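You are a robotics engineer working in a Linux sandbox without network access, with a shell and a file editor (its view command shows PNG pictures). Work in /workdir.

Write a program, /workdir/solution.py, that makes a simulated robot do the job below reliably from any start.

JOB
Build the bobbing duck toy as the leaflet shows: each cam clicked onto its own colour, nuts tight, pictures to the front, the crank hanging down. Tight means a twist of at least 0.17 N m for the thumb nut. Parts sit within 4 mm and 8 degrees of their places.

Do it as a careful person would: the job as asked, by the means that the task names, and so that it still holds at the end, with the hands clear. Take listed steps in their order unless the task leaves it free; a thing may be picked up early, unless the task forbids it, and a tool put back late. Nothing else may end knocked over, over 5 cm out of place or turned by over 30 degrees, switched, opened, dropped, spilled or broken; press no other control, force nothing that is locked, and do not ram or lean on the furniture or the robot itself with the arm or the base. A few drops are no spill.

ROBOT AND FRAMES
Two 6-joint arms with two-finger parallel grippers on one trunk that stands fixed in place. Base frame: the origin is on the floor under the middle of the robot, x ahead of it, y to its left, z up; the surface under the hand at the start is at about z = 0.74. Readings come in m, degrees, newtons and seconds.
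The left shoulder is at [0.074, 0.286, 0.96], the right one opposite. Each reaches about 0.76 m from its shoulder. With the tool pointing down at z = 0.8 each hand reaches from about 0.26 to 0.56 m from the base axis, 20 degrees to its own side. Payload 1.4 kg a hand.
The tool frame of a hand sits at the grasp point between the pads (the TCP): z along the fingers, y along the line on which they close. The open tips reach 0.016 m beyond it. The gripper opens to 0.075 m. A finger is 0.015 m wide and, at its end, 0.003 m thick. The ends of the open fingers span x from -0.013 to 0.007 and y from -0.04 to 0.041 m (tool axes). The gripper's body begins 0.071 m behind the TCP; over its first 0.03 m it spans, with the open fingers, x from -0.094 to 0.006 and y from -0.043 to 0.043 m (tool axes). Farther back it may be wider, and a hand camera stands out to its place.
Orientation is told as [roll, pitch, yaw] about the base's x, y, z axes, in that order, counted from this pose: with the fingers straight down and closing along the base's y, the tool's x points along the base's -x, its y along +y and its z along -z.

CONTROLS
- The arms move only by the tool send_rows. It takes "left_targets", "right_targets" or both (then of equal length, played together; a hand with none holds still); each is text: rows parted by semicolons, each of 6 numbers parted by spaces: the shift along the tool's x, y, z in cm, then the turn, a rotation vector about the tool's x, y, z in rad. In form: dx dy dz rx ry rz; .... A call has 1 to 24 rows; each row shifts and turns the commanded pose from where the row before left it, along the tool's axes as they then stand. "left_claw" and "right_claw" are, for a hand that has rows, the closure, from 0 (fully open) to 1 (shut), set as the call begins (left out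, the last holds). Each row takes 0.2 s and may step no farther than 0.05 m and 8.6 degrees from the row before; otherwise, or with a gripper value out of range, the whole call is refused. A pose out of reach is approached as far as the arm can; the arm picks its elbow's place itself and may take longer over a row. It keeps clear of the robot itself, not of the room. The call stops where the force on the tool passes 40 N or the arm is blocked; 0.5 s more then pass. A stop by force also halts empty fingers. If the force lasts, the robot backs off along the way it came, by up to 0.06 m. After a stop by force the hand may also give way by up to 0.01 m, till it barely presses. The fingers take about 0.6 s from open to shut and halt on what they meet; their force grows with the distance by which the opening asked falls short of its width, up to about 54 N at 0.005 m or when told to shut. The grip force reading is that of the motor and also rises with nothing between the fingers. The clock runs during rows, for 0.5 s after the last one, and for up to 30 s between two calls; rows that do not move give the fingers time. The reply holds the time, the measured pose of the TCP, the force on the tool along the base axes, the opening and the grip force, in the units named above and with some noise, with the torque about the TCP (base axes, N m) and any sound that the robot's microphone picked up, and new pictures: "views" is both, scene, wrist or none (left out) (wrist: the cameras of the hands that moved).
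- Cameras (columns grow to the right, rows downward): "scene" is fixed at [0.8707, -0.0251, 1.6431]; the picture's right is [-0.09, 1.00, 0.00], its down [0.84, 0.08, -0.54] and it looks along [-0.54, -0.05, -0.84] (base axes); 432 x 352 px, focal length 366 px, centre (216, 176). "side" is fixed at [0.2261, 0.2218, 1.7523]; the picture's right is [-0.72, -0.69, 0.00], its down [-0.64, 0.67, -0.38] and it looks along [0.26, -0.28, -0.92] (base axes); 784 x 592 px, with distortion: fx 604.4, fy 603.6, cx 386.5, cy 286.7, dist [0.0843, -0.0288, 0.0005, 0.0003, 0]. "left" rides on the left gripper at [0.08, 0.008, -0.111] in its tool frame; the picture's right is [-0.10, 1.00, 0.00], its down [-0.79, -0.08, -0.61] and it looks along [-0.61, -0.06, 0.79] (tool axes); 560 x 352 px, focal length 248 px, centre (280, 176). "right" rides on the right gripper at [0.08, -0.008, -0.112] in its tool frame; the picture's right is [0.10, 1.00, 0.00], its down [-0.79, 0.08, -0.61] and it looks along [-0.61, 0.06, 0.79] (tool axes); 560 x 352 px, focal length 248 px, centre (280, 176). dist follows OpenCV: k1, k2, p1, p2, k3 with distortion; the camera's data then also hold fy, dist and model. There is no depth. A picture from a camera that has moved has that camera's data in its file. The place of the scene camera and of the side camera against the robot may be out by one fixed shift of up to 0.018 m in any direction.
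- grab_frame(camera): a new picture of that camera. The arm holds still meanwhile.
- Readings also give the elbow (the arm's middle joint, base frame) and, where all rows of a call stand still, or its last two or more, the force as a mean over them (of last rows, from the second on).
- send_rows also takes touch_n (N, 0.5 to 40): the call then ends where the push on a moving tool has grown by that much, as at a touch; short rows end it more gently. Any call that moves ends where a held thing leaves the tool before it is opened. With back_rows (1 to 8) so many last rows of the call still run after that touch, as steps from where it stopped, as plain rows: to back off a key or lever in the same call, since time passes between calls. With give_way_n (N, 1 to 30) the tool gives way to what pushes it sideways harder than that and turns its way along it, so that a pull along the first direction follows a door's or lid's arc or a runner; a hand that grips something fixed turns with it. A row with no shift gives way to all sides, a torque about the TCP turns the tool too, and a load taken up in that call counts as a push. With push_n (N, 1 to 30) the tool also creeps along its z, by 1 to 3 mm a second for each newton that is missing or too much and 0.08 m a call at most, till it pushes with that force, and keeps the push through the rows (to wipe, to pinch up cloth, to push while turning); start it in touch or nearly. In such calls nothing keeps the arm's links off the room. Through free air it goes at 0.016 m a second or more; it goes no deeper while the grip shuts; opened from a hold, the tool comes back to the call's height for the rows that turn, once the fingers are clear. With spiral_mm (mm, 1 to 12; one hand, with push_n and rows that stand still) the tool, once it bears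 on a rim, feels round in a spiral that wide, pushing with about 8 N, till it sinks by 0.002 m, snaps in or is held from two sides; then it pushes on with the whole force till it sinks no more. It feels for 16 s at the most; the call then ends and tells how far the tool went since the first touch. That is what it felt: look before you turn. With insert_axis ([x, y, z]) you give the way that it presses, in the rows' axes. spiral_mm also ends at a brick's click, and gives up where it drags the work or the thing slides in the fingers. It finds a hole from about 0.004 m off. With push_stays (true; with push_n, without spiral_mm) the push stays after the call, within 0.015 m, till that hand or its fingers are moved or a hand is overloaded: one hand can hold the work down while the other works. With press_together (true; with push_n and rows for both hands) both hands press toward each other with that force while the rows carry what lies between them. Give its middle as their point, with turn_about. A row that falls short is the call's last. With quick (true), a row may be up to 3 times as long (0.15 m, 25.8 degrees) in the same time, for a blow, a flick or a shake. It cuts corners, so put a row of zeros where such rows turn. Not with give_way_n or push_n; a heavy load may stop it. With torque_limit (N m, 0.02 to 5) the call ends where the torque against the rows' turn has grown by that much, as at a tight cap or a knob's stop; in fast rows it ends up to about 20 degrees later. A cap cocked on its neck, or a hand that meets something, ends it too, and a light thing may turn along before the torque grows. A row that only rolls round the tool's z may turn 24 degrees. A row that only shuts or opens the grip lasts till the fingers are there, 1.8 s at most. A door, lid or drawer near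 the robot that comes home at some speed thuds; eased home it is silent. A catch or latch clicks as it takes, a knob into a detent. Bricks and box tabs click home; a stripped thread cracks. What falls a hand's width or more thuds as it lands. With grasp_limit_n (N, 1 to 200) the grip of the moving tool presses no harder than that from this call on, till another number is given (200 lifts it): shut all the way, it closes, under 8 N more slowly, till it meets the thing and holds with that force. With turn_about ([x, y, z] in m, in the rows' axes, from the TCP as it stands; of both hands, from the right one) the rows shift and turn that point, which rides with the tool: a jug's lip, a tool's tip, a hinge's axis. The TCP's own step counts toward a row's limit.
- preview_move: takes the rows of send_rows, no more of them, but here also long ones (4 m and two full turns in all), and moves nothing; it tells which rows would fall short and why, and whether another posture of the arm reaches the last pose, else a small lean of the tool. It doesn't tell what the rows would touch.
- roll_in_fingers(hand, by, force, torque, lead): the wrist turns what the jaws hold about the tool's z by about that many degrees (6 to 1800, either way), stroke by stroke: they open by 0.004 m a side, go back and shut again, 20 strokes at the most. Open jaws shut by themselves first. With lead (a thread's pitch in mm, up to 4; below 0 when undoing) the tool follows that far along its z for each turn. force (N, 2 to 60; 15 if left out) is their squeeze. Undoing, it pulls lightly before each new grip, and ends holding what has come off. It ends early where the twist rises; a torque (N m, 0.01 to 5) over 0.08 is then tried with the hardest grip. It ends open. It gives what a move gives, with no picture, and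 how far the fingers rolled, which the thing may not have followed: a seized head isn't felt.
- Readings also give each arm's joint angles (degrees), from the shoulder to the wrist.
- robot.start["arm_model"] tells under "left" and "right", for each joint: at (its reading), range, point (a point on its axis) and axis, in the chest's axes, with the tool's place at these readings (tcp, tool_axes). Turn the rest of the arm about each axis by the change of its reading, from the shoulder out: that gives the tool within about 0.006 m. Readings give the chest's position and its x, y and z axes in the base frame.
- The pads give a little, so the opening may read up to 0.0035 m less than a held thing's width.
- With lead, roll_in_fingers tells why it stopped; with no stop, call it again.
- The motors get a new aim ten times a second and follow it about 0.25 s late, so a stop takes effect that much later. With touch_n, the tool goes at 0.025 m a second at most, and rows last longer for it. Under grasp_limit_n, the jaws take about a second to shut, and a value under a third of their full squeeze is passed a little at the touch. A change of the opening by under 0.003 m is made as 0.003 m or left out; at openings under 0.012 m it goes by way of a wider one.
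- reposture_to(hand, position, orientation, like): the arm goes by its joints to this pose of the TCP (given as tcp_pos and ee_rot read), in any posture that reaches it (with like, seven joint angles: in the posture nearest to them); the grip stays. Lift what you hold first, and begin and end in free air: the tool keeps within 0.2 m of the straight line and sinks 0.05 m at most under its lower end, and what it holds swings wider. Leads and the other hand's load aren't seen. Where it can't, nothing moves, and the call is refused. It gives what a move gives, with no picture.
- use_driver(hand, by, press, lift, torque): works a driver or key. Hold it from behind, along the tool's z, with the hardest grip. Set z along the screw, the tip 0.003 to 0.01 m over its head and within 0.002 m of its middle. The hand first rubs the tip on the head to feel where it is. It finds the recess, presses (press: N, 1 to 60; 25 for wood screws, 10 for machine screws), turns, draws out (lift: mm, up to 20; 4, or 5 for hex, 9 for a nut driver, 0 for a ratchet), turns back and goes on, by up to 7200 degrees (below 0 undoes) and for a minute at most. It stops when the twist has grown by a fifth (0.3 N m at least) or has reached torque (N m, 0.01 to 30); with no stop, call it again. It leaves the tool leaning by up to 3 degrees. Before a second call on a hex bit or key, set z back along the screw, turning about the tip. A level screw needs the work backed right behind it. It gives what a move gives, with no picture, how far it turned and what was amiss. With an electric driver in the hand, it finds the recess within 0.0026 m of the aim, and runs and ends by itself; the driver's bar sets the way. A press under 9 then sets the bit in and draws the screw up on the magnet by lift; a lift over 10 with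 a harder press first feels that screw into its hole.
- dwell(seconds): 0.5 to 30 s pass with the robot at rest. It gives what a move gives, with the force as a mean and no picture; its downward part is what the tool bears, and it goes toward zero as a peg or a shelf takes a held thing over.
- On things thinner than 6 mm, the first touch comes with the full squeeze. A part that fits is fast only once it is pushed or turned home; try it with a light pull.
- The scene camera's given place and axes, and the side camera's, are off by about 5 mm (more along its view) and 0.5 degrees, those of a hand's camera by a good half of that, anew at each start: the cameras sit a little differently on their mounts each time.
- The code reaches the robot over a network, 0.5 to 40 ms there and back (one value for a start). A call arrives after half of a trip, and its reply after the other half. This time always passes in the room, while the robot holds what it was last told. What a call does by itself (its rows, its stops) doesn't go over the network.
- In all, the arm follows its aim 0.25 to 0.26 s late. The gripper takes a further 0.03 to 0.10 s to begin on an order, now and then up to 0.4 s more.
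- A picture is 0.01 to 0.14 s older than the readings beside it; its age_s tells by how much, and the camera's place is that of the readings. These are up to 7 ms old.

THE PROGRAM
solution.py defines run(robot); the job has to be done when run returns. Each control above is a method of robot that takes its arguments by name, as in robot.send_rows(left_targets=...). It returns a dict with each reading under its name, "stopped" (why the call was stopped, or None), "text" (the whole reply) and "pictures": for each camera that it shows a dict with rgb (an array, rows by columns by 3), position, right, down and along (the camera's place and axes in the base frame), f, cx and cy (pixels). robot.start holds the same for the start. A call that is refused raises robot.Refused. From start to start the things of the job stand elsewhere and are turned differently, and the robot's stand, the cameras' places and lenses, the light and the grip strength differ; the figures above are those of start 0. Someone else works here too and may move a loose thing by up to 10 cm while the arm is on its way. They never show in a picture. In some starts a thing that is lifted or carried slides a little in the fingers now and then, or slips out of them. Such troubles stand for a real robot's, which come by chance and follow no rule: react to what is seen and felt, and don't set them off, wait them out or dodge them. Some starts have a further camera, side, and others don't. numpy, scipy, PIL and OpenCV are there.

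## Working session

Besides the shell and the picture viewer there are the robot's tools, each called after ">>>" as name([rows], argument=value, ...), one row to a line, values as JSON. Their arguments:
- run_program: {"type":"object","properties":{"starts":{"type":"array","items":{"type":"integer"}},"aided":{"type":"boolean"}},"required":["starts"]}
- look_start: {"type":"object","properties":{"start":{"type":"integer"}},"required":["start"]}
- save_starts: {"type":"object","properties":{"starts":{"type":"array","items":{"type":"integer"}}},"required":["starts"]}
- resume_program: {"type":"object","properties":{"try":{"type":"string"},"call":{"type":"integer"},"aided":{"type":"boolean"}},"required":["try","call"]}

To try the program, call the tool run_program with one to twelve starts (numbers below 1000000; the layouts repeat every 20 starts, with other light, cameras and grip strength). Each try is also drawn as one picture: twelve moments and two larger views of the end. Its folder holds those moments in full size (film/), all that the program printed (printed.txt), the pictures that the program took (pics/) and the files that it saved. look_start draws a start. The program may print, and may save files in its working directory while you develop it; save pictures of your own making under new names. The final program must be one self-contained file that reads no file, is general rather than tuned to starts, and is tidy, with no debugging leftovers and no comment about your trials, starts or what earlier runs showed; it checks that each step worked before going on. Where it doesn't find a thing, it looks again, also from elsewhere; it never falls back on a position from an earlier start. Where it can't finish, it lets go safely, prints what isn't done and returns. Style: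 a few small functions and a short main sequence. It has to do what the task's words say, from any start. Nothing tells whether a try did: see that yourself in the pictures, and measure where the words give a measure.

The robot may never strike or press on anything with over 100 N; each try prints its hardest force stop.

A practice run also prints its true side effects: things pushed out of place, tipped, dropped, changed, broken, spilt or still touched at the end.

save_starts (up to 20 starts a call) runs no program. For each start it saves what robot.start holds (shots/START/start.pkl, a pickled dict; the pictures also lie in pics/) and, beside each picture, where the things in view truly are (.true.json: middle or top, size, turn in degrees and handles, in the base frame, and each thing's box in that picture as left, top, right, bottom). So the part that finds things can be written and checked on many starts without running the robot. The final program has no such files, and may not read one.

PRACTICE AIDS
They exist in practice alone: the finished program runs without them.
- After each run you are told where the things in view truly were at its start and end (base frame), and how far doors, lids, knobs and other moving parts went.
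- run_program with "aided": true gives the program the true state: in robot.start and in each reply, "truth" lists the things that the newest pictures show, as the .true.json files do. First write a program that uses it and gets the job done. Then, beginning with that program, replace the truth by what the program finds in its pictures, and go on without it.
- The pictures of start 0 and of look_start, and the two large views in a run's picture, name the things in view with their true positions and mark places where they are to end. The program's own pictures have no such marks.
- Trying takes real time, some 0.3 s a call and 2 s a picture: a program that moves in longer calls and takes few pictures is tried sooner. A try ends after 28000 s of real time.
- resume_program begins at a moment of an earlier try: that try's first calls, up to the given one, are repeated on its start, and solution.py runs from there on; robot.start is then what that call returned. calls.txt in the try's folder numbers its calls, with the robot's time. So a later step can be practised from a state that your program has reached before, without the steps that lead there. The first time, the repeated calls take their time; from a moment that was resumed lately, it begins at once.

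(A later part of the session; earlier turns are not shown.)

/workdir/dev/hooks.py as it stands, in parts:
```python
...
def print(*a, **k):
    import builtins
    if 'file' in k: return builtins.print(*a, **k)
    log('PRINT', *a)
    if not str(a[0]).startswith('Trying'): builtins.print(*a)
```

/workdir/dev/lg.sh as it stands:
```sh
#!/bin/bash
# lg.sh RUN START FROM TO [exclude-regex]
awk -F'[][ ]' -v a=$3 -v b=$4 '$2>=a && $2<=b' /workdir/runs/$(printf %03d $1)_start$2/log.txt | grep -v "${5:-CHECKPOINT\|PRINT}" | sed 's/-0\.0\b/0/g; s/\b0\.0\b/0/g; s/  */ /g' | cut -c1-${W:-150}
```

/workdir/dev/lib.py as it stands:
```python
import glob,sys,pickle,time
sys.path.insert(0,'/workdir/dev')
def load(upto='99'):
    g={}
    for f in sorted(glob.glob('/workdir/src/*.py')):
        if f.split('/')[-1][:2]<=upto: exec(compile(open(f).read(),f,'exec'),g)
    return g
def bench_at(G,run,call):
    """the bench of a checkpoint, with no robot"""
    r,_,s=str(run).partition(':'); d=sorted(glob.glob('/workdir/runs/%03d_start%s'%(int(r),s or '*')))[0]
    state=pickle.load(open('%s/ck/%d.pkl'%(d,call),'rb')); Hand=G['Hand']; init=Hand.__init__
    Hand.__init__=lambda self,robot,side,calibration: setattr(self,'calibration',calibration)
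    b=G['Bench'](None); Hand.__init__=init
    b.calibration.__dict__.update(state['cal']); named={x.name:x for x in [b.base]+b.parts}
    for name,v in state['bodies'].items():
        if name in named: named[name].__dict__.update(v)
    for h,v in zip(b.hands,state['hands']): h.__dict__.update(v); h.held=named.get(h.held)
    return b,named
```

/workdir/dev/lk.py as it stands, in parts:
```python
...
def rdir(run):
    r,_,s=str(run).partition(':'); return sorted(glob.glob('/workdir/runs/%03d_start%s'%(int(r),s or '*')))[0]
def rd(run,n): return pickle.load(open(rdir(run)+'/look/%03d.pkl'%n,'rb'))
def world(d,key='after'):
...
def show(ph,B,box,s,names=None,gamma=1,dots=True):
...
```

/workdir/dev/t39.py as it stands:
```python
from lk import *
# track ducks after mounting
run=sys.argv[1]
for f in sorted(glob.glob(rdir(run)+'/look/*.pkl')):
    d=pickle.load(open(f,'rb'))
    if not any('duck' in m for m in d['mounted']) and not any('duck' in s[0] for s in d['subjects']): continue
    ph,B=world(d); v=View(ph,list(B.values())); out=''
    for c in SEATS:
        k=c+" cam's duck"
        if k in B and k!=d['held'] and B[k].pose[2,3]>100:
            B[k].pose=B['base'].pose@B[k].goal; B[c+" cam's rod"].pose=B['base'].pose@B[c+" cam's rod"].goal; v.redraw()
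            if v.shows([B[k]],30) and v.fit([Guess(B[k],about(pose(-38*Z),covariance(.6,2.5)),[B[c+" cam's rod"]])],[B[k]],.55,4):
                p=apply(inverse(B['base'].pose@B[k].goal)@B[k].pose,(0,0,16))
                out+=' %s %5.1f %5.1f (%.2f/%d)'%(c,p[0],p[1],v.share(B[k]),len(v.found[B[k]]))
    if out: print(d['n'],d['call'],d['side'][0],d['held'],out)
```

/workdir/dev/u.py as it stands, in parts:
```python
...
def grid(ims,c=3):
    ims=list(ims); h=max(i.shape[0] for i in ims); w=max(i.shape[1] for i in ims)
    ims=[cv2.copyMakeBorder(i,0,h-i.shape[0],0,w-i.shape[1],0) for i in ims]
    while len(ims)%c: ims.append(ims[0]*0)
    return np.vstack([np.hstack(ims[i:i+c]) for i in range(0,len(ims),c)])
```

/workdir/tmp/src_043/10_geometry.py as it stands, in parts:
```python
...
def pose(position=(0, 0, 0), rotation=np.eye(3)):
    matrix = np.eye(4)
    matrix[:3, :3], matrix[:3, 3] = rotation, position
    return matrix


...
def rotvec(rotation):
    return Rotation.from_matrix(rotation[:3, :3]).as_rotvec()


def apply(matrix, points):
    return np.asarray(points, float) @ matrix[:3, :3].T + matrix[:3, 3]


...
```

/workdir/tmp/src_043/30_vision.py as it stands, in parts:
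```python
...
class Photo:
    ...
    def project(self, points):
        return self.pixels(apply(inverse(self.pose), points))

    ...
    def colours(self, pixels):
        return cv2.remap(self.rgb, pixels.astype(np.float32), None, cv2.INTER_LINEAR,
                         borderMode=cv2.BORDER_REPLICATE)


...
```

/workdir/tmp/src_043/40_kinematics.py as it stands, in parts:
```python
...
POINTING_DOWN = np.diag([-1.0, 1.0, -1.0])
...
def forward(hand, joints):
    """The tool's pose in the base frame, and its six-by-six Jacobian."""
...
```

```bash
cd /workdir/dev; for s in 41 40 44 47 49 55; do echo == $s; python3 t39.py 43:$s | sed 's/ ([0-9./]*)//g; s/  */ /g' | awk '/red/' | cut -c1-90; done
```

```text
== 41
108 692 r None red 1.7 -1.6
118 735 l green cam's duck red -1.1 -0.6
119 738 l green cam's duck red -1.1 -0.4
120 747 l None red -1.8 -0.4 green -2.1 -0.1
124 765 r blue cam's duck red -1.5 -1.0
125 773 r blue cam's duck red -2.7 -1.3
126 778 r blue cam's duck red -2.8 -1.2
127 786 r blue cam's duck red -2.5 -1.1
128 791 r blue cam's duck red -2.9 -1.2
129 801 r blue cam's duck red -2.4 -1.2
130 811 r blue cam's duck red -3.1 -1.2
131 821 r blue cam's duck red -3.1 -1.4
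132 828 r blue cam's duck red -2.5 -1.3
133 838 r blue cam's duck red -3.2 -1.4
135 858 r blue cam's duck red -2.7 -1.4
136 868 r blue cam's duck red -2.6 -1.3
137 877 r blue cam's duck red -3.1 -1.5
138 883 r blue cam's duck red -3.3 -1.3
140 903 r None red -3.8 -1.6 green -2.7 -1.3 blue 2.8 -1.1
145 935 r None red -4.3 -0.6
148 947 l left bulrush red -5.1 0.1
149 949 l left bulrush red -5.5 0.5
153 971 l card frog red -5.4 -0.4 green -3.6 -0.2 blue 1.4 1.2
154 973 l card frog red -5.7 -0.4 green -3.6 -0.0
== 40
108 686 r None red -1.2 -0.5
113 710 r None red -1.7 -0.9 green -0.9 -1.1
116 725 r blue cam's duck red -1.6 -0.7
117 728 r blue cam's duck red -1.8 -0.6
118 740 r None red -2.0 -0.5 green -1.0 -0.8 blue -1.2 -1.1
123 764 r None red -2.4 0.0 green -1.8 -1.4
126 776 l left bulrush red -2.5 0.7
127 778 l left bulrush red -2.6 0.8
131 800 l card frog red -2.9 0.5 green -1.6 0.0 blue -2.4 1.6
132 802 l card frog red -2.9 1.0 green -1.5 0.0
== 44
121 750 r None red -3.0 -0.8
126 772 r None red -3.1 -0.8 green -0.8 -1.0
130 787 r blue cam's duck red -2.8 -0.4
131 797 r None red -2.7 -0.6 green 2.0 -0.8 blue 2.0 -0.8
136 820 r None red -2.5 0.0 green 0.5 -0.9
139 833 l left bulrush red -3.1 0.4
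140 835 l left bulrush red -3.4 0.6
144 858 l card frog red -3.9 0.9 green 1.6 0.5 blue 1.2 1.8
145 860 l card frog red -3.3 0.2 green 1.5 0.5
146 865 l card frog red -3.2 0.2 green 1.5 0.5
147 870 l card frog red -3.3 0.2 green 1.6 0.4
148 877 l card frog red -3.2 0.2 green 1.6 0.5
== 47
113 684 r None red -1.4 -1.2
120 712 r None red -1.7 -1.1 green -1.1 -0.9
130 762 r None red -2.3 -0.4 green -2.2 -0.4
133 775 l left bulrush red -2.1 0.6
134 777 l left bulrush red -2.3 0.4
138 800 l card frog red -2.4 0.1 green -1.1 0.3 blue -2.8 2.4
139 802 l card frog red -2.4 -0.5 green -1.2 0.1
== 49
112 711 r None red -2.4 -0.5
117 736 r None red -2.9 -0.7 green -2.1 -0.5
123 761 r None red -2.9 -0.5 green -2.1 -0.4 blue -1.6 -1.0
128 785 r None red -3.7 -0.0
131 797 l left bulrush red -3.6 0.6
132 799 l left bulrush red -3.8 0.8
136 820 l card frog red -4.1 0.9 green -2.6 1.1 blue -2.3 1.6
137 822 l card frog red -3.9 0.6 green -2.4 0.5
== 55
121 798 r None red -1.8 -1.0
127 835 r None red -2.7 -1.2 green -1.6 -0.0
131 850 r blue cam's duck red -2.5 -0.5
132 861 r None red -2.7 -0.5 green -1.9 0.4 blue -1.5 -1.0
137 892 r None red -3.5 -0.1
140 903 l left bulrush red -4.0 0.4
141 905 l left bulrush red -4.1 0.8
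145 930 l card frog red -3.7 0.4 green -2.4 0.7 blue -2.4 1.3
146 932 l card frog red -4.4 0.6 green -2.7 0.6 blue -2.5 1.4
147 934 l card frog red -3.6 0.2 green -2.5 0.5
150 948 r None red -3.0 0.4 blue -3.8 1.2
```

```bash
cd /workdir; W=160 dev/lg.sh 43 42 172 235; echo; W=160 dev/lg.sh 43 43 0 100 | grep -i "blue\|LOOK" | tail -32
```

```text
[173 298] press 14 () (0.8 -0.1 1.7 | 0 -0.2 -0.2) -> (0.9 -0.6 1.9 | -0.2 -0.2 0) [-0.4, -0.9, 13.2]
[174 299] SOUND ['heard: snap']
[174 299] press 19 () (0.9 -0.6 1.9 | -0.2 -0.2 0) -> (1.3 -0.3 1.2 | -0.2 -0.3 0.1) [1.1, 1.7, 17.9]
[178 305] LOOK 34 r (0.5 -0.9 -0.6 | -0.1 0 -0.1) 1.00/367 0.98/146 0.99/204 
[178 305] fit crank shaft ok 0.89/65 (0.7 0.5 0 | 0 -0.2 -0.1) s2
[178 305] turn -0.9
[178 305] fit crank shaft ok 0.85/67 (0.1 0 0 | 0 0.2 -0.1) s1
[178 305] fit red cam ok 0.91/48 (0 0 0 | 0 0.2 -0.2) s0
[178 305] DONE red cam (0.9 1.0 0.1 | 0 -0.6 -0.1)
[178 305] hang_crank 
[180 310] LOOK 35 r (0.5 0.8 1.2 | 0.1 -0.2 0.1) 0.97/476 0.99/124 1.00/195 
[180 310] fit crank shaft ok 0.92/69 (0 0 0 | 0 0.7 0) s0
[180 310] turn 0.1
[180 310] fit crank shaft ok 0.92/69 (0 0 0 | 0 0.2 0) s0
[180 310] hang_crank -> angle 0.3 base (-0.3 -0.7 0.5 | 0 0 0.1)
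[180 310] take pond deck right w58 lean 10 leeway 22
[183 317] LOOK 36 r (-0.5 0.5 -0.3 | 0 0.1 0) 0.92/214 0.83/53 1.00/286 
[183 317] fit pond deck ok 0.94/382 (-0.3 0 0.1 | 0 0 0) s1
[185 320] LOOK 37 r (0.2 0.2 0.3 | 0 0 0) 0.96/182 0.44/18 0.99/297 
[185 320] fit pond deck ok 0.95/422 (0 0 0.1 | 0 0 0) s1
[189 325] take -> width 57.3/57.3 grasp off (0.5 0 0 | 0 0 0)
[189 325] put pond deck -> base (0 0 88.0 | 0 0 0)
[190 328] STOPPED send_rows stopped in row 10 (right hand): the held thing left the tool; the commanded pose is now the measured one
[191 329] TROUBLE the pond deck slipped out of the fingers
[193 334] LOOK 38 r (0.6 -1.6 -1.7 | -0.1 0.3 -0.1) 0.96/626 0.98/399 0.99/334 
[193 334] search pond deck none least 0.00 0.1s
[197 347] LOOK 39 l (0.2 0.2 0 | -0.3 0.2 -0.1) 0.88/773 0.95/224 0.99/212 
[197 347] search pond deck none least 0.00 2.2s
[200 360] LOOK 40 r (0.3 -0.1 1.1 | 0.2 0 0) 0.92/812 0.99/87 0.99/211 
[200 360] search pond deck none least 0.00 2.1s
[202 368] LOOK 41 r (1.2 0.3 -0.2 | -0.2 -0.2 0.1) 0.90/794 0.94/85 0.99/220 
[202 368] search pond deck none least 0.00 0.3s
[204 371] LOOK 42 r (-0.2 -0.3 -0.1 | 0 0 -0.1) 0.97/691 0.99/103 0.98/220 
[204 371] search pond deck none least 0.00 0.1s
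[206 375] LOOK 43 r (-0.1 -0.1 0.1 | 0 0 0.1) 0.83/939 0.89/138 0.99/342 
[206 375] search pond deck none least 0.00 0.4s
[208 379] LOOK 44 r (0.7 0.4 -0.3 | 0 -0.1 -0.1) 0.96/683 0.96/53 0.98/156 
[208 379] search pond deck none least 0.00 0.2s
[210 382] LOOK 45 r (-0.2 0.6 0 | 0 0 0.1) 0.99/633 1.00/85 1.00/82 
[210 382] search pond deck none least 0.00 0.1s
[212 387] LOOK 46 r (-0.2 -1.2 0.1 | -0.1 0.1 -0.1) 0.98/771 1.00/217 0.95/150 
[212 387] search pond deck none least 0.00 0.1s
[214 391] LOOK 47 r (-0.8 0.3 0.1 | -0.1 0.1 0.2) 0.86/817 0.99/427 1.00/413 
[214 391] search pond deck none least 0.00 2.0s
[216 396] LOOK 48 r (-0.6 -0.1 -0.1 | 0 0.2 -0.1) 0.98/395 1.00/343 0.97/185 
[216 396] search pond deck none least 0.00 0.1s
[218 401] LOOK 49 r (1.2 -1.4 -0.3 | -0.1 -0.2 -0.2) 0.98/527 1.00/181 
[218 401] search pond deck none least 0.00 0.1s
[221 409] LOOK 50 l (0.7 -0.7 0.1 | 0.1 -0.1 -0.1) 0.81/566 0.95/360 1.00/226 
[221 409] search pond deck (-127.2 13.5 0 | -0.6 0 179.6) least 0.00 1.7s
[221 409] take pond deck right w59 lean 27 leeway 8
[226 423] LOOK 51 r (-0.5 1.5 -1.5 | 0.4 0 0) 0.97/240 0.95/63 0.99/243 
[226 423] fit pond deck ok 0.72/473 (-0.2 0.1 0 | -0.1 0 -0.2) s1
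[226 423] fit pond deck NO 0.73/477 (0 0 0 | 0 0 0) s0
[228 426] LOOK 52 r (-0.4 0.2 -0.1 | 0 0 0) 0.99/171 1.00/10 0.99/246 
[228 426] fit pond deck ok 0.69/511 (0 0 0 | 0 0 0) s0
[228 426] fit pond deck NO 0.69/513 (0 0 0 | 0 0 0) s0
[231 432] take -> width 58.0/58.0 grasp off (0.2 0 -0.9 | 0 -0.2 0)
[231 432] put pond deck -> base (0 0 88.0 | 0 0 0)
[234 441] LOOK 53 r (-1.4 -2.6 0.3 | -0.3 0.3 0) 0.98/537 1.00/49 
[234 441] fit pond deck ok 0.63/442 (-0.3 0.1 0.1 | 0.1 -1.0 0.2) s2

[47 101] LOOK 12 l (0.1 0.6 0.3 | 0 0 0.1) 0.94/517 0.98/180 0.96/191 
[57 112] LOOK 13 l (0.2 -0.3 -0.3 | -0.1 0 0) 0.95/513 0.98/201 0.94/170 
[61 124] LOOK 14 l (-1.2 -1.3 -0.4 | 0.2 0.1 0) 0.91/269 1.00/50 0.96/339 base(0.4 0.7 0 | 0 0 -0.1) 
[63 127] LOOK 15 l (0.4 -0.3 0.2 | 0 -0.1 0) 0.91/286 0.96/49 0.98/323 
[70 138] LOOK 16 l (-0.5 0.1 0.5 | 0.1 0.1 0) 0.97/433 0.97/94 0.95/138 base(-0.6 -0.4 0.1 | 0 0 0.1) 
[73 141] LOOK 17 l (0.3 -0.4 -0.1 | -0.1 -0.1 0) 0.97/411 1.00/85 1.00/205 
[83 154] LOOK 18 l (-0.3 0.3 -0.3 | 0 0.1 0) 0.95/411 0.98/82 1.00/200 
[83 154] take blue cam right w38 lean 45 leeway 27
[87 190] LOOK 19 r (-1.0 -0.7 0.9 | -0.4 -0.4 -0.3) 0.97/362 0.95/174 0.98/55 base(-0.2 -0.9 0 | 0 0 0) 
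[87 190] fit blue cam NO 0.58/7 (0 0 0 | 0 0 0) s0
[87 190] fit blue cam ok 0.64/9 (-0.2 0.4 0.3 | 0 -0.3 0.1) s0
[87 190] search blue cam none least 0.74 0.1s
[90 194] LOOK 20 r (0.4 0 0 | 0 -0.1 0) 0.87/491 0.88/141 
[90 194] fit blue cam NO 0.00/0 (0 0 0 | 0 0 0) s0
[90 194] fit blue cam NO 0.00/0 (0 0 0 | 0 0 0) s0
[90 194] search blue cam none least 0.00 0.1s
[90 194] TROUBLE the blue cam is not where it was
[92 200] LOOK 21 r (-0.5 0 -2.0 | 0 0.3 0) 0.94/478 1.00/173 
[92 200] search blue cam (63.7 -288.8 5.0 | 88.5 -19.5 -19.4) least 0.00 0.6s
[92 200] take blue cam right w38 lean 45 leeway 27
[95 230] LOOK 22 r (1.3 -0.3 1.5 | 0 -0.3 -0.1) 0.98/355 0.94/173 0.96/54 base(0.1 -0.5 0 | 0 0 0) 
[95 230] fit blue cam ok 0.64/9 (-0.2 0.2 0 | 0 0 0.1) s0
[95 230] fit blue cam NO 0.67/10 (0 0 0 | 0 0 0) s0
[95 230] search blue cam none least 0.77 0.2s
[97 233] LOOK 23 r (0.1 0.4 -0.3 | 0 0 0) 0.87/495 0.88/135 
[97 233] fit blue cam NO 0.00/0 (0 0 0 | 0 0 0) s0
[97 233] fit blue cam NO 0.00/0 (0 0 0 | 0 0 0) s0
[97 233] search blue cam none least 0.00 0.1s
[97 233] TROUBLE the blue cam is not where it was
[99 240] LOOK 24 r (-0.6 -0.3 -1.4 | 0 0.2 0) 0.94/494 0.99/171 
[99 240] search blue cam (63.6 -288.7 5.0 | 88.3 -20.5 -20.4) least 0.00 0.6s
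[99 240] take blue cam right w38 lean 45 leeway 28
```

```bash
cd /workdir/dev; python3 - <<'EOF'
from lk import *
ims=[]
for run,n in (('43:43',19),('43:43',20),('43:42',38),('43:42',50)):
    d=rd(run,n); ph,B=world(d); ims.append(show(ph,B,(0,0,560,352),1,names=['blue cam','pond deck']))
cv2.imwrite('/workdir/tmp/a.png',grid(ims,2))
EOF
sed -n 60,140p ../src/35_search.py; cat ../src/31_edges.py
```

```text
    return poses


def settled(shape, place):
    """The pose in which a shape comes to rest when it is let go on the mat."""
    rest = max(resting_poses(shape), key=lambda rest: rest[2, :3] @ place[2, :3])
    swing = Rotation.align_vectors([Z], [place[:3, :3] @ rest[2, :3]])[0].as_matrix()
    middle = cloud_of(shape).mean(0)
    return pose((*apply(place, middle)[:2], apply(rest, middle)[2]), swing @ place[:3, :3]) @ pose(-middle)


def silhouette(photo, shape, place, scale):
    """The shape's outline in a scaled photo, as a small picture with a border, and where its corner lies."""
    pixels = photo.project(apply(place, shape.corners)).clip(-WIDTH, 2 * WIDTH) * scale
    corner = np.floor(pixels.min(0)).astype(int) - 3
    picture = np.zeros(np.ceil(pixels.max(0) - corner + 4).astype(int)[::-1], np.uint8)
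    spots = np.round((pixels - corner) * 16).astype(np.int32)
    for loops in shape.loops:
        cv2.fillPoly(picture, [spots[loop] for loop in loops], 1, shift=4)
    return picture, corner


def match_blob(drawing, shape, evidence, blob, level):
    """Scores and poses in which a shape, resting at a level, would cover a blob best."""
    photo, size = drawing.photo, np.linalg.norm(np.ptp(shape.corners, axis=0))
    left, top, width, height = blob
    centre = np.array([left + width / 2, top + height / 2])
    scale = min(1.0, 45 * np.linalg.norm(photo.on_level(centre, level) - photo.pose[:3, 3]) / (size * photo.focal))
    border = 160
    small = np.pad(cv2.resize(evidence, None, fx=scale, fy=scale, interpolation=cv2.INTER_AREA), border)
    reach = int(min(max(width, height) * scale / 2 + 4, 40))
    matches = []
    for rest, yaw in itertools.product(resting_poses(shape), range(0, 360, 10)):
        middle = level + apply(rest, shape.corners)[:, 2].max() / 2
        place = pose((*photo.on_level(centre, middle)[:2], level), turn(Z, yaw)) @ rest
        picture, corner = silhouette(photo, shape, place, scale)
        template = (1.4 * picture - 0.4 * cv2.dilate(picture, np.ones((5, 5)))).astype(np.float32)
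        u, v = (corner + border - reach).clip(0)
        window = small[v:v + len(picture) + 2 * reach, u:u + picture.shape[1] + 2 * reach]
        if min(np.subtract(window.shape, picture.shape)) >= 0:
            _, score, _, spot = cv2.minMaxLoc(cv2.matchTemplate(window, template, cv2.TM_CCORR))
            shift = photo.on_level(centre + (np.add(spot, (u, v)) - border - corner) / scale, middle) - photo.on_level(centre, middle)
            matches.append((score / scale ** 2, shifted(place, shift)))
    return sorted(matches, key=lambda match: -match[0])


def sightings(drawing, shape):
    """For each patch of the shape's colours that the drawing does not explain: the likeliest poses."""
    photo = drawing.photo
    hidden = cv2.dilate((drawing.paints == "finger")[drawing.face].astype(np.uint8), np.ones((9, 9))) > 0
    mask, own = unexplained(drawing, shape, ~hidden)
    evidence = np.where(hidden, 0, 1.6 * mask + 0.4 * own - 1).astype(np.float32)
    near_own = cv2.dilate(cv2.morphologyEx(own.astype(np.uint8), cv2.MORPH_OPEN, np.ones((3, 3))), np.ones((9, 9)))
    _, _, boxes, centres = cv2.connectedComponentsWithStats(near_own * mask)
    smallest = np.prod(np.sort(np.ptp(shape.corners, axis=0))[:2])
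    for box, centre in sorted(zip(boxes[1:], centres[1:]), key=lambda pair: -pair[0][4]):
        nearness = drawing.nearness[int(centre[1]), int(centre[0])]
        ground = apply(photo.pose, photo.rays(centre) / nearness) if nearness > 0 else photo.on_level(centre, TABLE_TOP)
        distance = apply(inverse(photo.pose), ground)[2]
        on_table = TABLE_X[0] < ground[0] < TABLE_X[1] and TABLE_Y[0] < ground[1] < TABLE_Y[1] and distance > 0
        if on_table and box[4] * (distance / photo.focal) ** 2 > 0.35 * smallest:
            matches = []
            for level in {round(ground[2]), 0} if ground[2] > 1 else {round(ground[2])}:
                matches += match_blob(drawing, shape, evidence, box[:4], level)
            yield distinct(shape, sorted(matches, key=lambda match: -match[0]))


def distinct(shape, matches, count=4):
    """The best few poses that differ in where they put the shape's surface."""
    kept, trees = [], []
    for score, place in matches[:40]:
        points = apply(place, cloud_of(shape))
        if score > 0.6 * matches[0][0] > 0 and len(kept) < count and all(tree.query(points)[0].max() > 4 for tree in trees):
            kept.append((score, place))
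            trees.append(cKDTree(points))
    return kept
class Edges:
    """Points on the visible edges of a body, and how well the photo fits beside each."""

    STEP = 0.5

    def __init__(self, drawing, body, reach, spacing=4.0):
        self.photo, self.body = drawing.photo, body
        found = [outline_points(drawing, body, spacing)]
        found += [grid_points(drawing, 2 * spacing)] if body.name == "mat" and reach <= 6 else []
        self.points, self.across, self.contrast = (np.concatenate(column) for column in zip(*found))
        self.pixels = self.photo.project(self.points)
        self.offsets = np.arange(-reach, reach + self.STEP / 2, self.STEP)
        self.response = self.responses() if len(self.points) else np.zeros((0, len(self.offsets)))

    def responses(self):
        """The strength of the expected step, or of a grid line, at each offset across an edge."""
        offsets = np.arange(-3, len(self.offsets) + 3) * self.STEP + self.offsets[0]
        spots = self.pixels[:, None] + offsets[:, None] * self.across[:, None]
        along = (self.across @ [[0, 1], [-1, 0]])[:, None]
        profile = np.mean([self.photo.colours(spots + k * along) for k in (-2, -1, 0, 1, 2)], axis=0)
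        size = np.linalg.norm(self.contrast, axis=1)
        slope = (profile[:, 5:-1] + profile[:, 4:-2] - profile[:, 2:-4] - profile[:, 1:-5]) / 3
        signed = np.einsum("nlc,nc->nl", slope, self.contrast / np.maximum(size, 1e-9)[:, None])
        step = np.maximum(signed * (size[:, None] > 45), 0.5 * np.linalg.norm(slope, axis=2))
        grey = profile.mean(2)
        line = 1.5 * (2 * grey[:, 3:-3] - grey[:, :-6] - grey[:, 6:]) * (np.abs(grey[:, :-6] - grey[:, 6:]) < 10)
        return np.maximum(np.where(size[:, None] > 0, step, line), 0)

    def peaks(self, count=3):
        """The best few offsets for each point, and how much each is to be believed."""
        before, middle, after = self.response[:, :-2], self.response[:, 1:-1], self.response[:, 2:]
        height = np.where((middle > before) & (middle >= after), middle, 0)
        best = np.argsort(-height, axis=1)[:, :count]
        before, middle, after, height = (np.take_along_axis(a, best, 1) for a in (before, middle, after, height))
        fraction = 0.5 * (before - after) / np.minimum(before - 2 * middle + after, -1e-6)
        belief = height ** 2 / (height ** 2 + 10 ** 2) * (height / np.maximum(height[:, :1], 1e-6)) ** 0.5
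        return self.offsets[best + 1] + self.STEP * fraction.clip(-1, 1), belief

    def found(self):
        """Which of the points lie on an edge in the photo."""
        offsets, belief = self.peaks()
        return ((np.abs(offsets) < 1.2) & (belief > 0.2)).any(1)

    def slopes(self, pivot):
        """How far each point moves across its edge for a nudge of the pivot."""
        local = apply(inverse(self.photo.pose), self.points)
        pull = np.c_[self.across, -(self.across * local[:, :2]).sum(1) / local[:, 2]]
        pull = (pull * self.photo.focal / local[:, 2:]) @ self.photo.pose[:3, :3].T @ pivot[:3, :3]
        return np.c_[pull, np.cross(apply(inverse(pivot), self.points), pull)]


def spaced_points(photo, starts, ends, spacing):
    """Points along segments, evenly spaced in the photo, with the direction across them."""
    to_camera = inverse(photo.pose)
    a, b = apply(to_camera, starts), apply(to_camera, ends)
    low, high = np.zeros(len(a)), np.ones(len(a))
    side, rise = (np.array([WIDTH, HEIGHT]) / 2 - 4) / photo.focal
    for plane, least in (((1, 0, side), 0), ((-1, 0, side), 0), ((0, 1, rise), 0), ((0, -1, rise), 0), (Z, 2 * NEAR)):
        first, second = a @ plane - least, b @ plane - least
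        crossing = first / np.where(first == second, 1e-9, first - second)
        low = np.where(first < 0, np.maximum(low, np.where(second < 0, 1, crossing)), low)
        high = np.where(second < 0, np.minimum(high, crossing), high)
    seen = low < high
    a, b = (a + (b - a) * low[:, None])[seen], (a + (b - a) * high[:, None])[seen]
    span = photo.pixels(b) - photo.pixels(a)
    length = np.linalg.norm(span, axis=1)
    counts = np.where(length > 1.5, np.maximum(np.floor(length / spacing - 0.3), 1), 0).astype(int)
    index = np.repeat(np.arange(len(a)), counts)
    part = ((np.arange(len(index)) - np.repeat(np.cumsum(counts) - counts, counts) + 1) / (counts[index] + 1))[:, None]
    near, far = (1 - part) / a[index, 2:], part / b[index, 2:]
    return (a[index] * near + b[index] * far) / (near + far), (span[index] / length[index, None]) @ [[0, 1], [-1, 0]]


def outline_points(drawing, body, spacing):
    """The visible creases and silhouettes of a body, with the step in colour across them."""
    photo, name, shape, place = drawing.photo, body.name, body.shape, body.pose
    corners, normals = apply(place, shape.corners), shape.normals @ place[:3, :3].T
    start, end, one, other = shape.edges.T
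    sight = corners[start] - photo.pose[:3, 3]
    front, back = (sight * normals[one]).sum(1) < 0, (sight * normals[other]).sum(1) < 0
    crease = (normals[one] * normals[other]).sum(1) < 0.8
    drawn = (front != back) | (front & crease)
    local, across = spaced_points(photo, corners[start[drawn]], corners[end[drawn]], spacing)
    pixels = photo.pixels(local)
    sides = [drawing.face_at(pixels + sign * 1.6 * across) for sign in (-1, 1)]
    gaps = np.array([((drawing.planes[side] * local).sum(1) - 1) * local[:, 2] for side in sides])
    own = np.array([drawing.names[side] == name for side in sides])
    contrast = drawing.colours[sides[1]] - drawing.colours[sides[0]]
    keep = (gaps < np.where(own, 3.0, 0.6)).all(0) & (own & (np.abs(gaps) < 3)).any(0)
    keep &= np.linalg.norm(contrast, axis=1) > 8
    for sign in (-1, 1):
        keep &= (drawing.paints[drawing.face_at(pixels + sign * 4 * across)] != "finger") | name.startswith("finger")
    return apply(photo.pose, local[keep]), across[keep], contrast[keep]


def grid_points(drawing, spacing):
    """The points of the mat's grid lines that lie open and near enough to be seen."""
    photo = drawing.photo
    local, across = spaced_points(photo, *GRID_LINES, spacing)
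    pixels = photo.pixels(local)
    points = apply(photo.pose, local)
    keep = np.linalg.norm(photo.on_level(pixels + across, 0) - points, axis=1) < 2.2
    for k in (-5, 0, 5):
        keep &= drawing.paints[drawing.face_at(pixels + k * across)] == "mat"
    return points[keep], across[keep], np.zeros((keep.sum(), 3))
```

View /workdir/tmp/a.png

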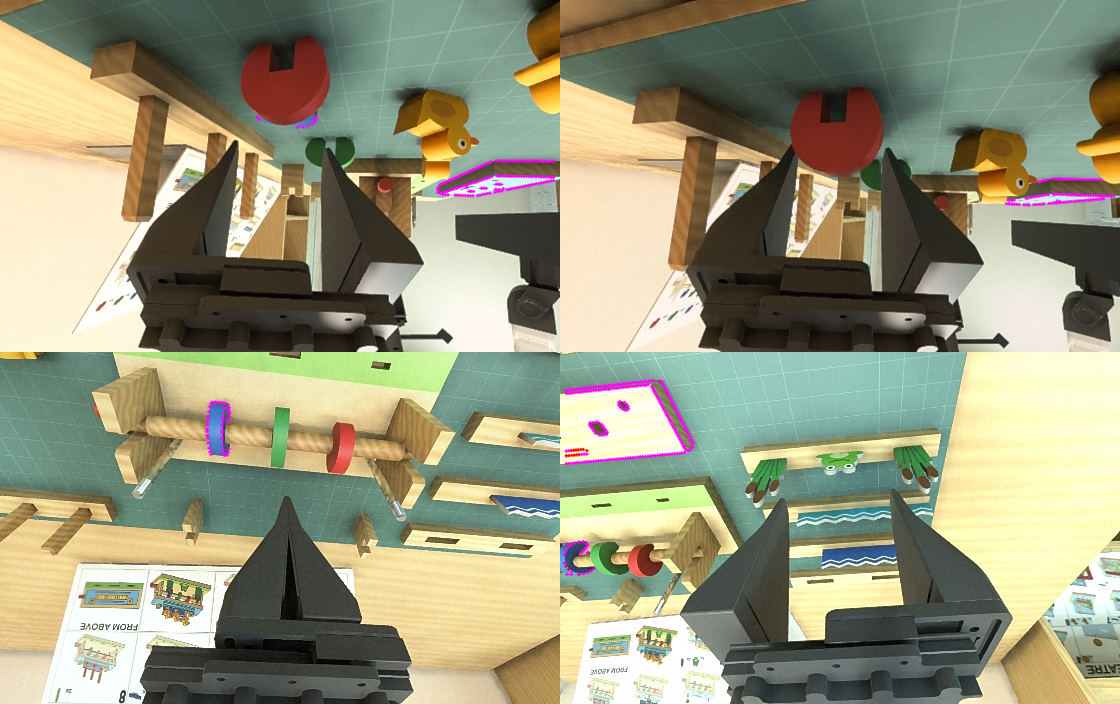

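```bash
cd /workdir/dev; python3 - <<'EOF'
from lk import *
R=pickle.load(open(rdir('43:42')+'/sends.pkl','rb'))
for r in R:
    if 184<=r['call']<=191:
        print(r['call'],len(r['aims']),'w %.1f'%r['width'],r['grip'],r['force'],r['tool'][:3,3],np.degrees(rotvec(r['tool']@pose(rotation=POINTING_DOWN))),r['options'])
        if r['call']==191:
            for a in r['aims']: T=forward('right',a)[0]; print('   ',T[:3,3]-(409,-10,749),np.degrees(rotvec(T@pose(rotation=POINTING_DOWN))))
EOF
sed -n 186,192p ../runs/043_start42/calls.txt | cut -c1-200; W=160 ./lg.sh 43 44 430 470; ls ../runs/043_start42/film
```

```text
184 5 w 65.5 0.1 [-0.4, -0.1, 0.5] [-135.99   -1.99   24.62] [ 8.14 -7.51 89.87] {}
185 1 w 65.5 0.1 [0.2, -0.1, 1.4] [-136.03   -2.05   24.62] [ 8.14 -7.5  89.87] {'views': 'wrist'}
186 3 w 65.5 0.0 [1.1, 0.8, 0.7] [-136.07   -0.37   18.83] [ 8.15 -7.77 90.  ] {}
187 1 w 65.5 0.0 [0.4, 0.6, 0.8] [-135.01   -1.98   19.04] [ 8.05 -7.65 89.72] {}
188 3 w 57.3 59.5 [-0.4, 0.2, -0.4] [-135.11   -1.98   18.9 ] [ 8.05 -7.65 89.58] {'right_claw': 1.0}
189 6 w 57.3 58.3 [0.0, 0.0, -2.7] [-137.53   -4.87   36.5 ] [ 7.89 -6.6  89.64] {}
186 321.2 s send_rows
187 322.0 s send_rows
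188 323.6 s send_rows
189 325.3 s send_rows
190 327.9 s send_rows
191 328.6 s reposture_to
192 333.7 s send_rows
[430 793] stroke l True turned 2220.0 w 23.3 0.04 0.08 0.08 0.11 0.07 0.15 0.26 0.33 0.30 0.35
[433 798] take right nut right w25 lean 0 leeway 16
[437 811] LOOK 72 r (2.5 -2.1 0.7 | -0.2 -0.1 0.1) 1.00/745 0.83/104 0.81/63 base(-0.5 -0.3 0 | 0 0 -0.1) 
[437 811] fit right nut ok 0.92/61 (-0.1 0 0 | 0 0 0) s0
[440 814] LOOK 73 r (0.5 -0.1 0.3 | 0.1 -0.1 0) 0.96/721 0.82/82 
[440 814] fit right nut ok 0.88/75 (0.1 -0.1 0 | 0 0 -0.4) s0
[443 819] take -> width 23.3/23.3 grasp off (-0.4 0 0.8 | 0 0 0)
[443 819] put right nut -> base (16.0 -80.0 110.0 | 0 0 -150.0)
[444 824] STOPPED send_rows stopped in row 19 (right hand): the held thing left the tool; the commanded pose is now the measured one
[445 824] TROUBLE the right nut slipped out of the fingers
[447 827] LOOK 74 r (-1.3 1.2 0.1 | 0.1 0.3 0) 0.97/751 0.97/90 1.00/268 
[447 827] search right nut (-100.1 -203.0 1.0 | 0 0 -0.8) least 0.00 0.5s
[447 827] take right nut right w25 lean 0 leeway 22
[450 836] LOOK 75 r (0.3 -0.7 0.1 | 0 -0.1 0) 0.99/713 0.88/113 0.96/96 
[450 836] fit right nut ok 0.93/65 (0 0.4 0 | 0 0 -0.3) s0
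[452 838] LOOK 76 r (0.4 -0.6 0.1 | 0 0 -0.1) 0.98/706 0.93/102 1.00/104 
[452 838] fit right nut ok 0.86/76 (0 0.1 0 | 0 0 -1.0) s0
[457 844] take -> width 23.6/23.6 grasp off (-0.2 0 0.7 | 0 0 0)
[457 844] put right nut -> base (16.0 -80.0 110.0 | 0 0 -150.0)
[460 855] LOOK 77 r (-2.8 1.9 -0.2 | 0.1 0.1 0.1) 0.97/928 0.98/205 0.96/157 base(0.7 0.2 0 | 0 0 0) 
[460 855] fit right nut ok 0.88/51 (0 0 -0.3 | -0.3 -0.3 0) s1
[465 859] LOOK 78 r (-0.1 -0.2 0.3 | 0 -0.1 -0.1) 0.96/930 0.98/199 1.00/161 
[465 859] fit right nut ok 0.91/51 (0 0 -0.3 | -0.3 -0.3 0) s1
[465 859] slide_in [0. 0.] from (0.7 0.2 11.0 | 0.1 -0.2 0.1)
[467 862] press 4 ((0, 0, 0),) (-0.1 0.3 0.4 | 0.1 -0.1 0) -> (-0.1 0.1 0.3 | 0 -0.1 0.1) [0, -0.1, 3.6]
[467 862] slide_in -> True (-0.1 0.1 0.3 | 0 -0.1 0.1)
00_0s.png
01_58s.png
02_113s.png
03_232s.png
04_367s.png
05_562s.png
06_774s.png
07_954s.png
08_1174s.png
09_1602s.png
10_1968s.png
11_2323s.png
```

```bash
cd /workdir; W=160 dev/lg.sh 43 55 893 950; W=150 dev/lg.sh 43 47 18 26; W=150 dev/lg.sh 43 47 388 396;  W=150 dev/lg.sh 43 48 778 790
```

```text
[896 1531] LOOK 138 l (0.7 -1.0 0.1 | -0.1 -0.3 0.1) 0.88/746 0.99/543 
[896 1531] fit left bulrush ok 0.78/41 (0 -0.1 0 | 0 0 -0.1) s0
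[898 1534] LOOK 139 l (-0.1 -0.1 0 | 0 0 0) 0.86/739 0.99/544 
[898 1534] fit left bulrush ok 0.84/65 (-0.2 -0.4 0 | 0 0 -0.2) s0
[901 1538] take -> width 2.9/2.9 grasp off (-0.1 0 0.7 | 0 0.1 0)
[901 1538] put left bulrush -> base (-48.7 72.0 24.0 | 0 -3.0 0)
[903 1543] LOOK 140 l (-0.2 0.4 -0.5 | 0.1 0.1 -0.1) 0.93/575 0.92/90 0.97/192 
[903 1543] fit left bulrush ok 0.79/47 (0.8 -0.2 0 | 0 -0.6 -0.1) s2
[905 1546] LOOK 141 l (0 -0.1 0.1 | 0 0 0) 0.93/586 0.94/84 1.00/202 
[905 1546] fit left bulrush NO 0.34/39 (0 0 0 | 0 0 0) s0
[905 1546] fit left bulrush ok 0.89/39 (0.6 -0.8 -1.8 | 0.5 0 -0.8) s2
[910 1550] slide_in [0. 0.] from (-0.4 -0.1 9.1 | 0.1 0.2 0)
[912 1552] press 2 () (-0.2 -0.4 4.1 | 0 0.1 0) -> (-1.0 -1.1 1.7 | -0.3 0.1 0) [-0.2, -0.1, 2.1]
[913 1553] press 2 ((0, 0, 0),) (-1.0 -1.1 1.7 | -0.3 0.1 0) -> (-1.0 -1.0 1.6 | -0.3 0.1 0) [-1.0, 0.8, 1.2]
[913 1553] slide_in -> True (-1.0 -1.0 1.6 | -0.3 0.1 0)
[918 1564] LOOK 142 l (2.9 1.7 0.4 | 0.1 0 0.1) 0.81/408 0.91/454 0.99/304 
[918 1564] fit left bulrush ok 0.78/110 (0.2 -0.5 0.1 | 0.2 0.3 0.2) s1
[918 1564] DONE left bulrush (0 0 0 | 0 0 0)
[918 1564] take card frog left w4 lean 5 leeway 26
[922 1573] LOOK 143 l (-1.4 -1.6 0.2 | -0.1 0.1 -0.1) 0.80/625 0.98/521 
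[922 1573] fit card frog ok 0.81/43 (0 0.7 0 | 0 0 -0.4) s1
[925 1576] LOOK 144 l (0.4 -0.4 0.4 | 0.1 -0.1 0) 0.83/614 0.99/524 
[925 1576] fit card frog ok 0.76/62 (0.1 -0.1 0 | 0 0 0.7) s0
[925 1576] fit card frog NO 0.76/62 (0 0 0 | 0 0 0) s0
[928 1581] take -> width 3.4/3.4 grasp off (0.1 0 -0.4 | 0 0.1 0)
[928 1581] put card frog -> base (-49.6 0 25.9 | 0 -7.0 0)
[930 1587] LOOK 145 l (-0.2 0.7 -1.0 | 0.2 0.1 0.1) 0.91/386 0.00/0 0.99/118 base(0.2 -0.6 0 | 0 0 -0.1) 
[930 1587] fit card frog NO 0.43/46 (0 0 0 | 0 0 0) s0
[930 1587] fit card frog ok 0.82/39 (0.9 -3.6 -2.0 | -6.0 -0.3 -1.8) s2
[930 1587] TROUBLE the card frog has slid in the fingers
[930 1587] put card frog -> base (-49.6 0 25.9 | 0 -7.0 0)
[932 1590] LOOK 146 l (0 -0.1 -0.4 | 0 0 0) 0.90/404 0.00/0 0.94/125 
[932 1590] fit card frog ok 0.71/36 (0 0.1 -0.1 | 0.1 0.1 -0.2) s1
[934 1592] LOOK 147 l (-0.7 -0.6 0 | 0 0 -0.1) 0.89/403 0.00/0 1.00/120 
[934 1592] fit card frog ok 0.71/36 (0 0.1 -0.1 | 0.1 0.1 -0.2) s1
[935 1593] slide_in [0. 0.] from (0.3 0.6 7.1 | 0.3 0 -0.2)
[937 1596] press 2 ((0, 0, 0),) (-0.5 0.2 1.0 | 0 0.2 0) -> (-0.2 -0.2 1.1 | -0.2 0.1 0) [2.5, -2.6, 3.7]
[937 1596] slide_in -> True (-0.2 -0.2 1.1 | -0.2 0.1 0)
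[944 1613] LOOK 148 r (0.2 0 0 | 0 0.2 0.1) 0.99/500 0.93/411 0.98/300 
[944 1613] fit card frog NO 0.36/64 (0 0 0 | 0 0 0) s0
[944 1613] fit card frog NO 0.60/57 (0 0 0 | 0 0 0) s0
[946 1618] LOOK 149 r (-0.4 0.3 -0.3 | -0.3 -0.1 -0.1) 0.99/503 0.98/131 0.99/219 
[946 1618] fit card frog NO 0.50/57 (0 0 0 | 0 0 0) s0
[946 1618] fit card frog NO 0.57/56 (0 0 0 | 0 0 0) s0
[948 1626] LOOK 150 r (0.9 0.3 0.1 | 0.4 0 0) 0.98/542 1.00/53 0.97/274 
[948 1626] fit card frog NO 0.38/58 (0 0 0 | 0 0 0) s0
[948 1626] fit card frog ok 0.63/57 (-0.1 -6.2 0.2 | 1.5 -1.8 1.7) s1
[948 1626] NOT HOME card frog (-0.3 -6.1 0.2 | 1.4 -1.9 1.7)
[948 1626] TROUBLE no way was found to carry the card frog
[948 1626] TROUBLE no way was found to carry the card frog
[948 1626] TROUBLE no way was found to carry the card frog
[948 1626] TROUBLE no way was found to carry the card frog
[948 1626] TROUBLE no way was found to carry the card frog
[948 1626] TROUBLE no way was found to carry the card frog
[948 1626] TROUBLE no way was found to carry the card frog
[948 1626] TROUBLE no way was found to carry the card frog
[950 1643] END real 2299 cpu 173
[20 54] take -> width 57.1/56.9 grasp off (-0.5 0 -1.3 | 0 0.1 0)
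[20 54] put right cheek -> base (0 -100.0 18.0 | 0 0 180.0)
[23 62] LOOK 6 r (1.1 -0.4 0.7 | -0.2 -0.3 -0.1) 0.76/155 0.90/77 0.87/150 
[23 62] fit right cheek NO 0.47/206 (0 0 0 | 0 0 0) s0
[23 62] fit right cheek ok 0.91/223 (-1.6 2.4 -11.8 | 2.5 2.0 -0.4) s5
[23 62] TROUBLE the right cheek has slid in the fingers
[23 62] put right cheek -> base (0 -100.0 18.0 | 0 0 180.0)
[25 65] LOOK 7 r (-0.2 0 -0.1 | 0 0 0) 0.70/163 0.88/76 0.99/132 
[25 65] fit right cheek ok 0.90/220 (0 0.5 0 | 0.5 0.1 0.1) s1
[390 712] LOOK 67 r (-3.2 0.8 0.2 | 0.2 0.3 0.1) 0.85/896 0.93/206 0.73/161 base(1.7 0 0 | 0 0 0) 
[390 712] fit right nut NO 0.55/46 (0 0 0 | 0 0 0) s0
[390 712] fit right nut NO 0.63/46 (0 0 0 | 0 0 0) s0
[393 717] LOOK 68 r (-0.2 0.1 0 | 0 -0.1 0) 0.86/913 0.96/200 0.77/165 
[393 717] fit right nut NO 0.53/46 (0 0 0 | 0 0 0) s0
[393 717] fit right nut ok 0.73/44 (-0.5 0.7 -4.9 | -1.7 -1.7 0) s2
[393 717] TROUBLE the right nut has slid in the fingers
[393 717] put right nut -> base (16.0 -80.0 110.0 | 0 0 180.0)
[395 723] LOOK 69 r (0.2 -0.4 -0.1 | -0.1 -0.1 0) 0.79/693 0.95/128 0.95/120 
[395 723] fit right nut ok 0.88/45 (0 0.1 -0.1 | 0.2 0 0) s0
[781 1359] take -> width 16.4/16.4 grasp off (0.2 0 0.7 | 0 0 0)
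[781 1359] put blue cam's duck -> blue cam's rod (0 0 65.5 | 0 0 0)
[783 1365] LOOK 127 r (-0.5 -0.3 -0.8 | -0.2 0.2 0.2) 0.93/590 0.96/85 1.00/107 
[783 1365] fit blue cam's duck NO 0.22/67 (0 0 0 | 0 0 0) s0
[783 1365] fit blue cam's duck ok 0.86/67 (0.1 0.4 -1.4 | -8.3 -0.1 0.2) s1
[783 1365] TROUBLE the blue cam's duck has slid in the fingers
[783 1365] put blue cam's duck -> blue cam's rod (0 0 65.5 | 0 0 0)
[785 1368] LOOK 128 r (0.1 -0.5 0 | -0.1 0 0) 0.93/574 0.99/72 1.00/97 
[785 1368] fit blue cam's duck ok 0.68/67 (0 0 0 | -0.1 0 0) s0
[785 1368] fit blue cam's rod ok 0.85/28 (-0.5 0.4 0 | 0.9 1.1 0) s1
[788 1371] LOOK 129 r (0.5 -0.5 0.8 | 0 -0.1 -0.1) 0.93/572 0.99/68 0.99/95 
[788 1371] fit blue cam's duck ok 0.75/56 (0 -0.1 0 | -0.2 0 0) s0
[788 1371] fit blue cam's rod ok 0.81/21 (-0.6 0 0 | -0.1 1.3 0.2) s1
```

```bash
cd /workdir/dev; python3 - <<'EOF'
from lk import *
ims=[]
for run,n in (('43:50',139),('43:55',145),('43:55',147),('43:55',148),('43:55',150)):
    d=rd(run,n); ph,B=world(d); b=B['card frog']; c=ph.project(apply(b.pose,(0,0,10))); box=(int(c[0]-60),int(max(0,c[1]-60)),int(c[0]+60),int(max(0,c[1]-60)+120))
    ims.append(show(ph,B,box,3,names=['card frog']))
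cv2.imwrite('/workdir/tmp/a.png',grid(ims,3))
EOF
```

```text
(no output)
```

View /workdir/tmp/a.png

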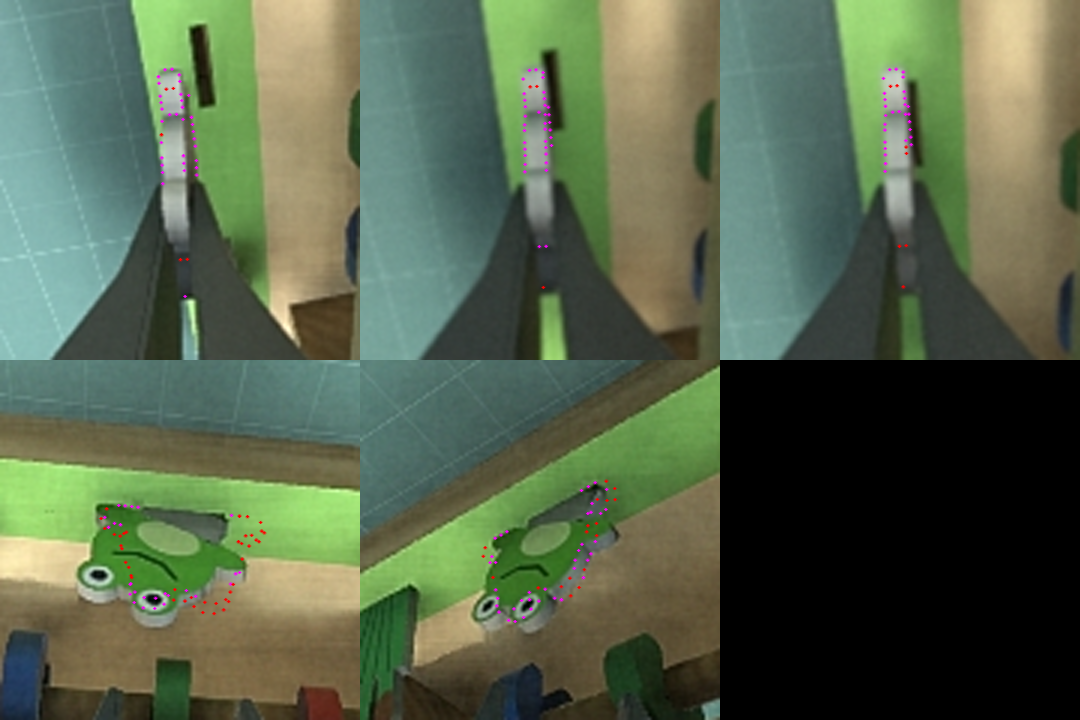

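```bash
cd /workdir/dev; python3 - <<'EOF'
from lk import *
best=[]
for run in ('43:40','43:48','43:50'):
  for f in sorted(glob.glob(rdir(run)+'/look/*.pkl'))[-14:]:
    d=pickle.load(open(f,'rb')); ph,B=world(d)
    p=ph.project(np.array([(-80,205,15),(-80,335,15)]))
    if (np.abs(p-ph.centre)<ph.centre).all() and d['after']['left bulrush'][1,3]<150: best.append((run,d['n']))
print(best)
ims=[]
for run,n in best[:1]+best[-1:]:
    d=rd(run,n); ph,B=world(d)
    g=np.moveaxis(np.mgrid[150:-110:-0.5,380:160:-0.5,15:16],0,-1)[:,:,0]
    ims.append(ph.colours(ph.project(g)).clip(0,255).astype(np.uint8)[...,::-1])
cv2.imwrite('/workdir/tmp/a.png',np.hstack(ims))
EOF
```

```text
[('43:40', 129), ('43:40', 130), ('43:40', 134), ('43:48', 141), ('43:48', 142), ('43:48', 146), ('43:50', 137), ('43:50', 138), ('43:50', 142)]
```

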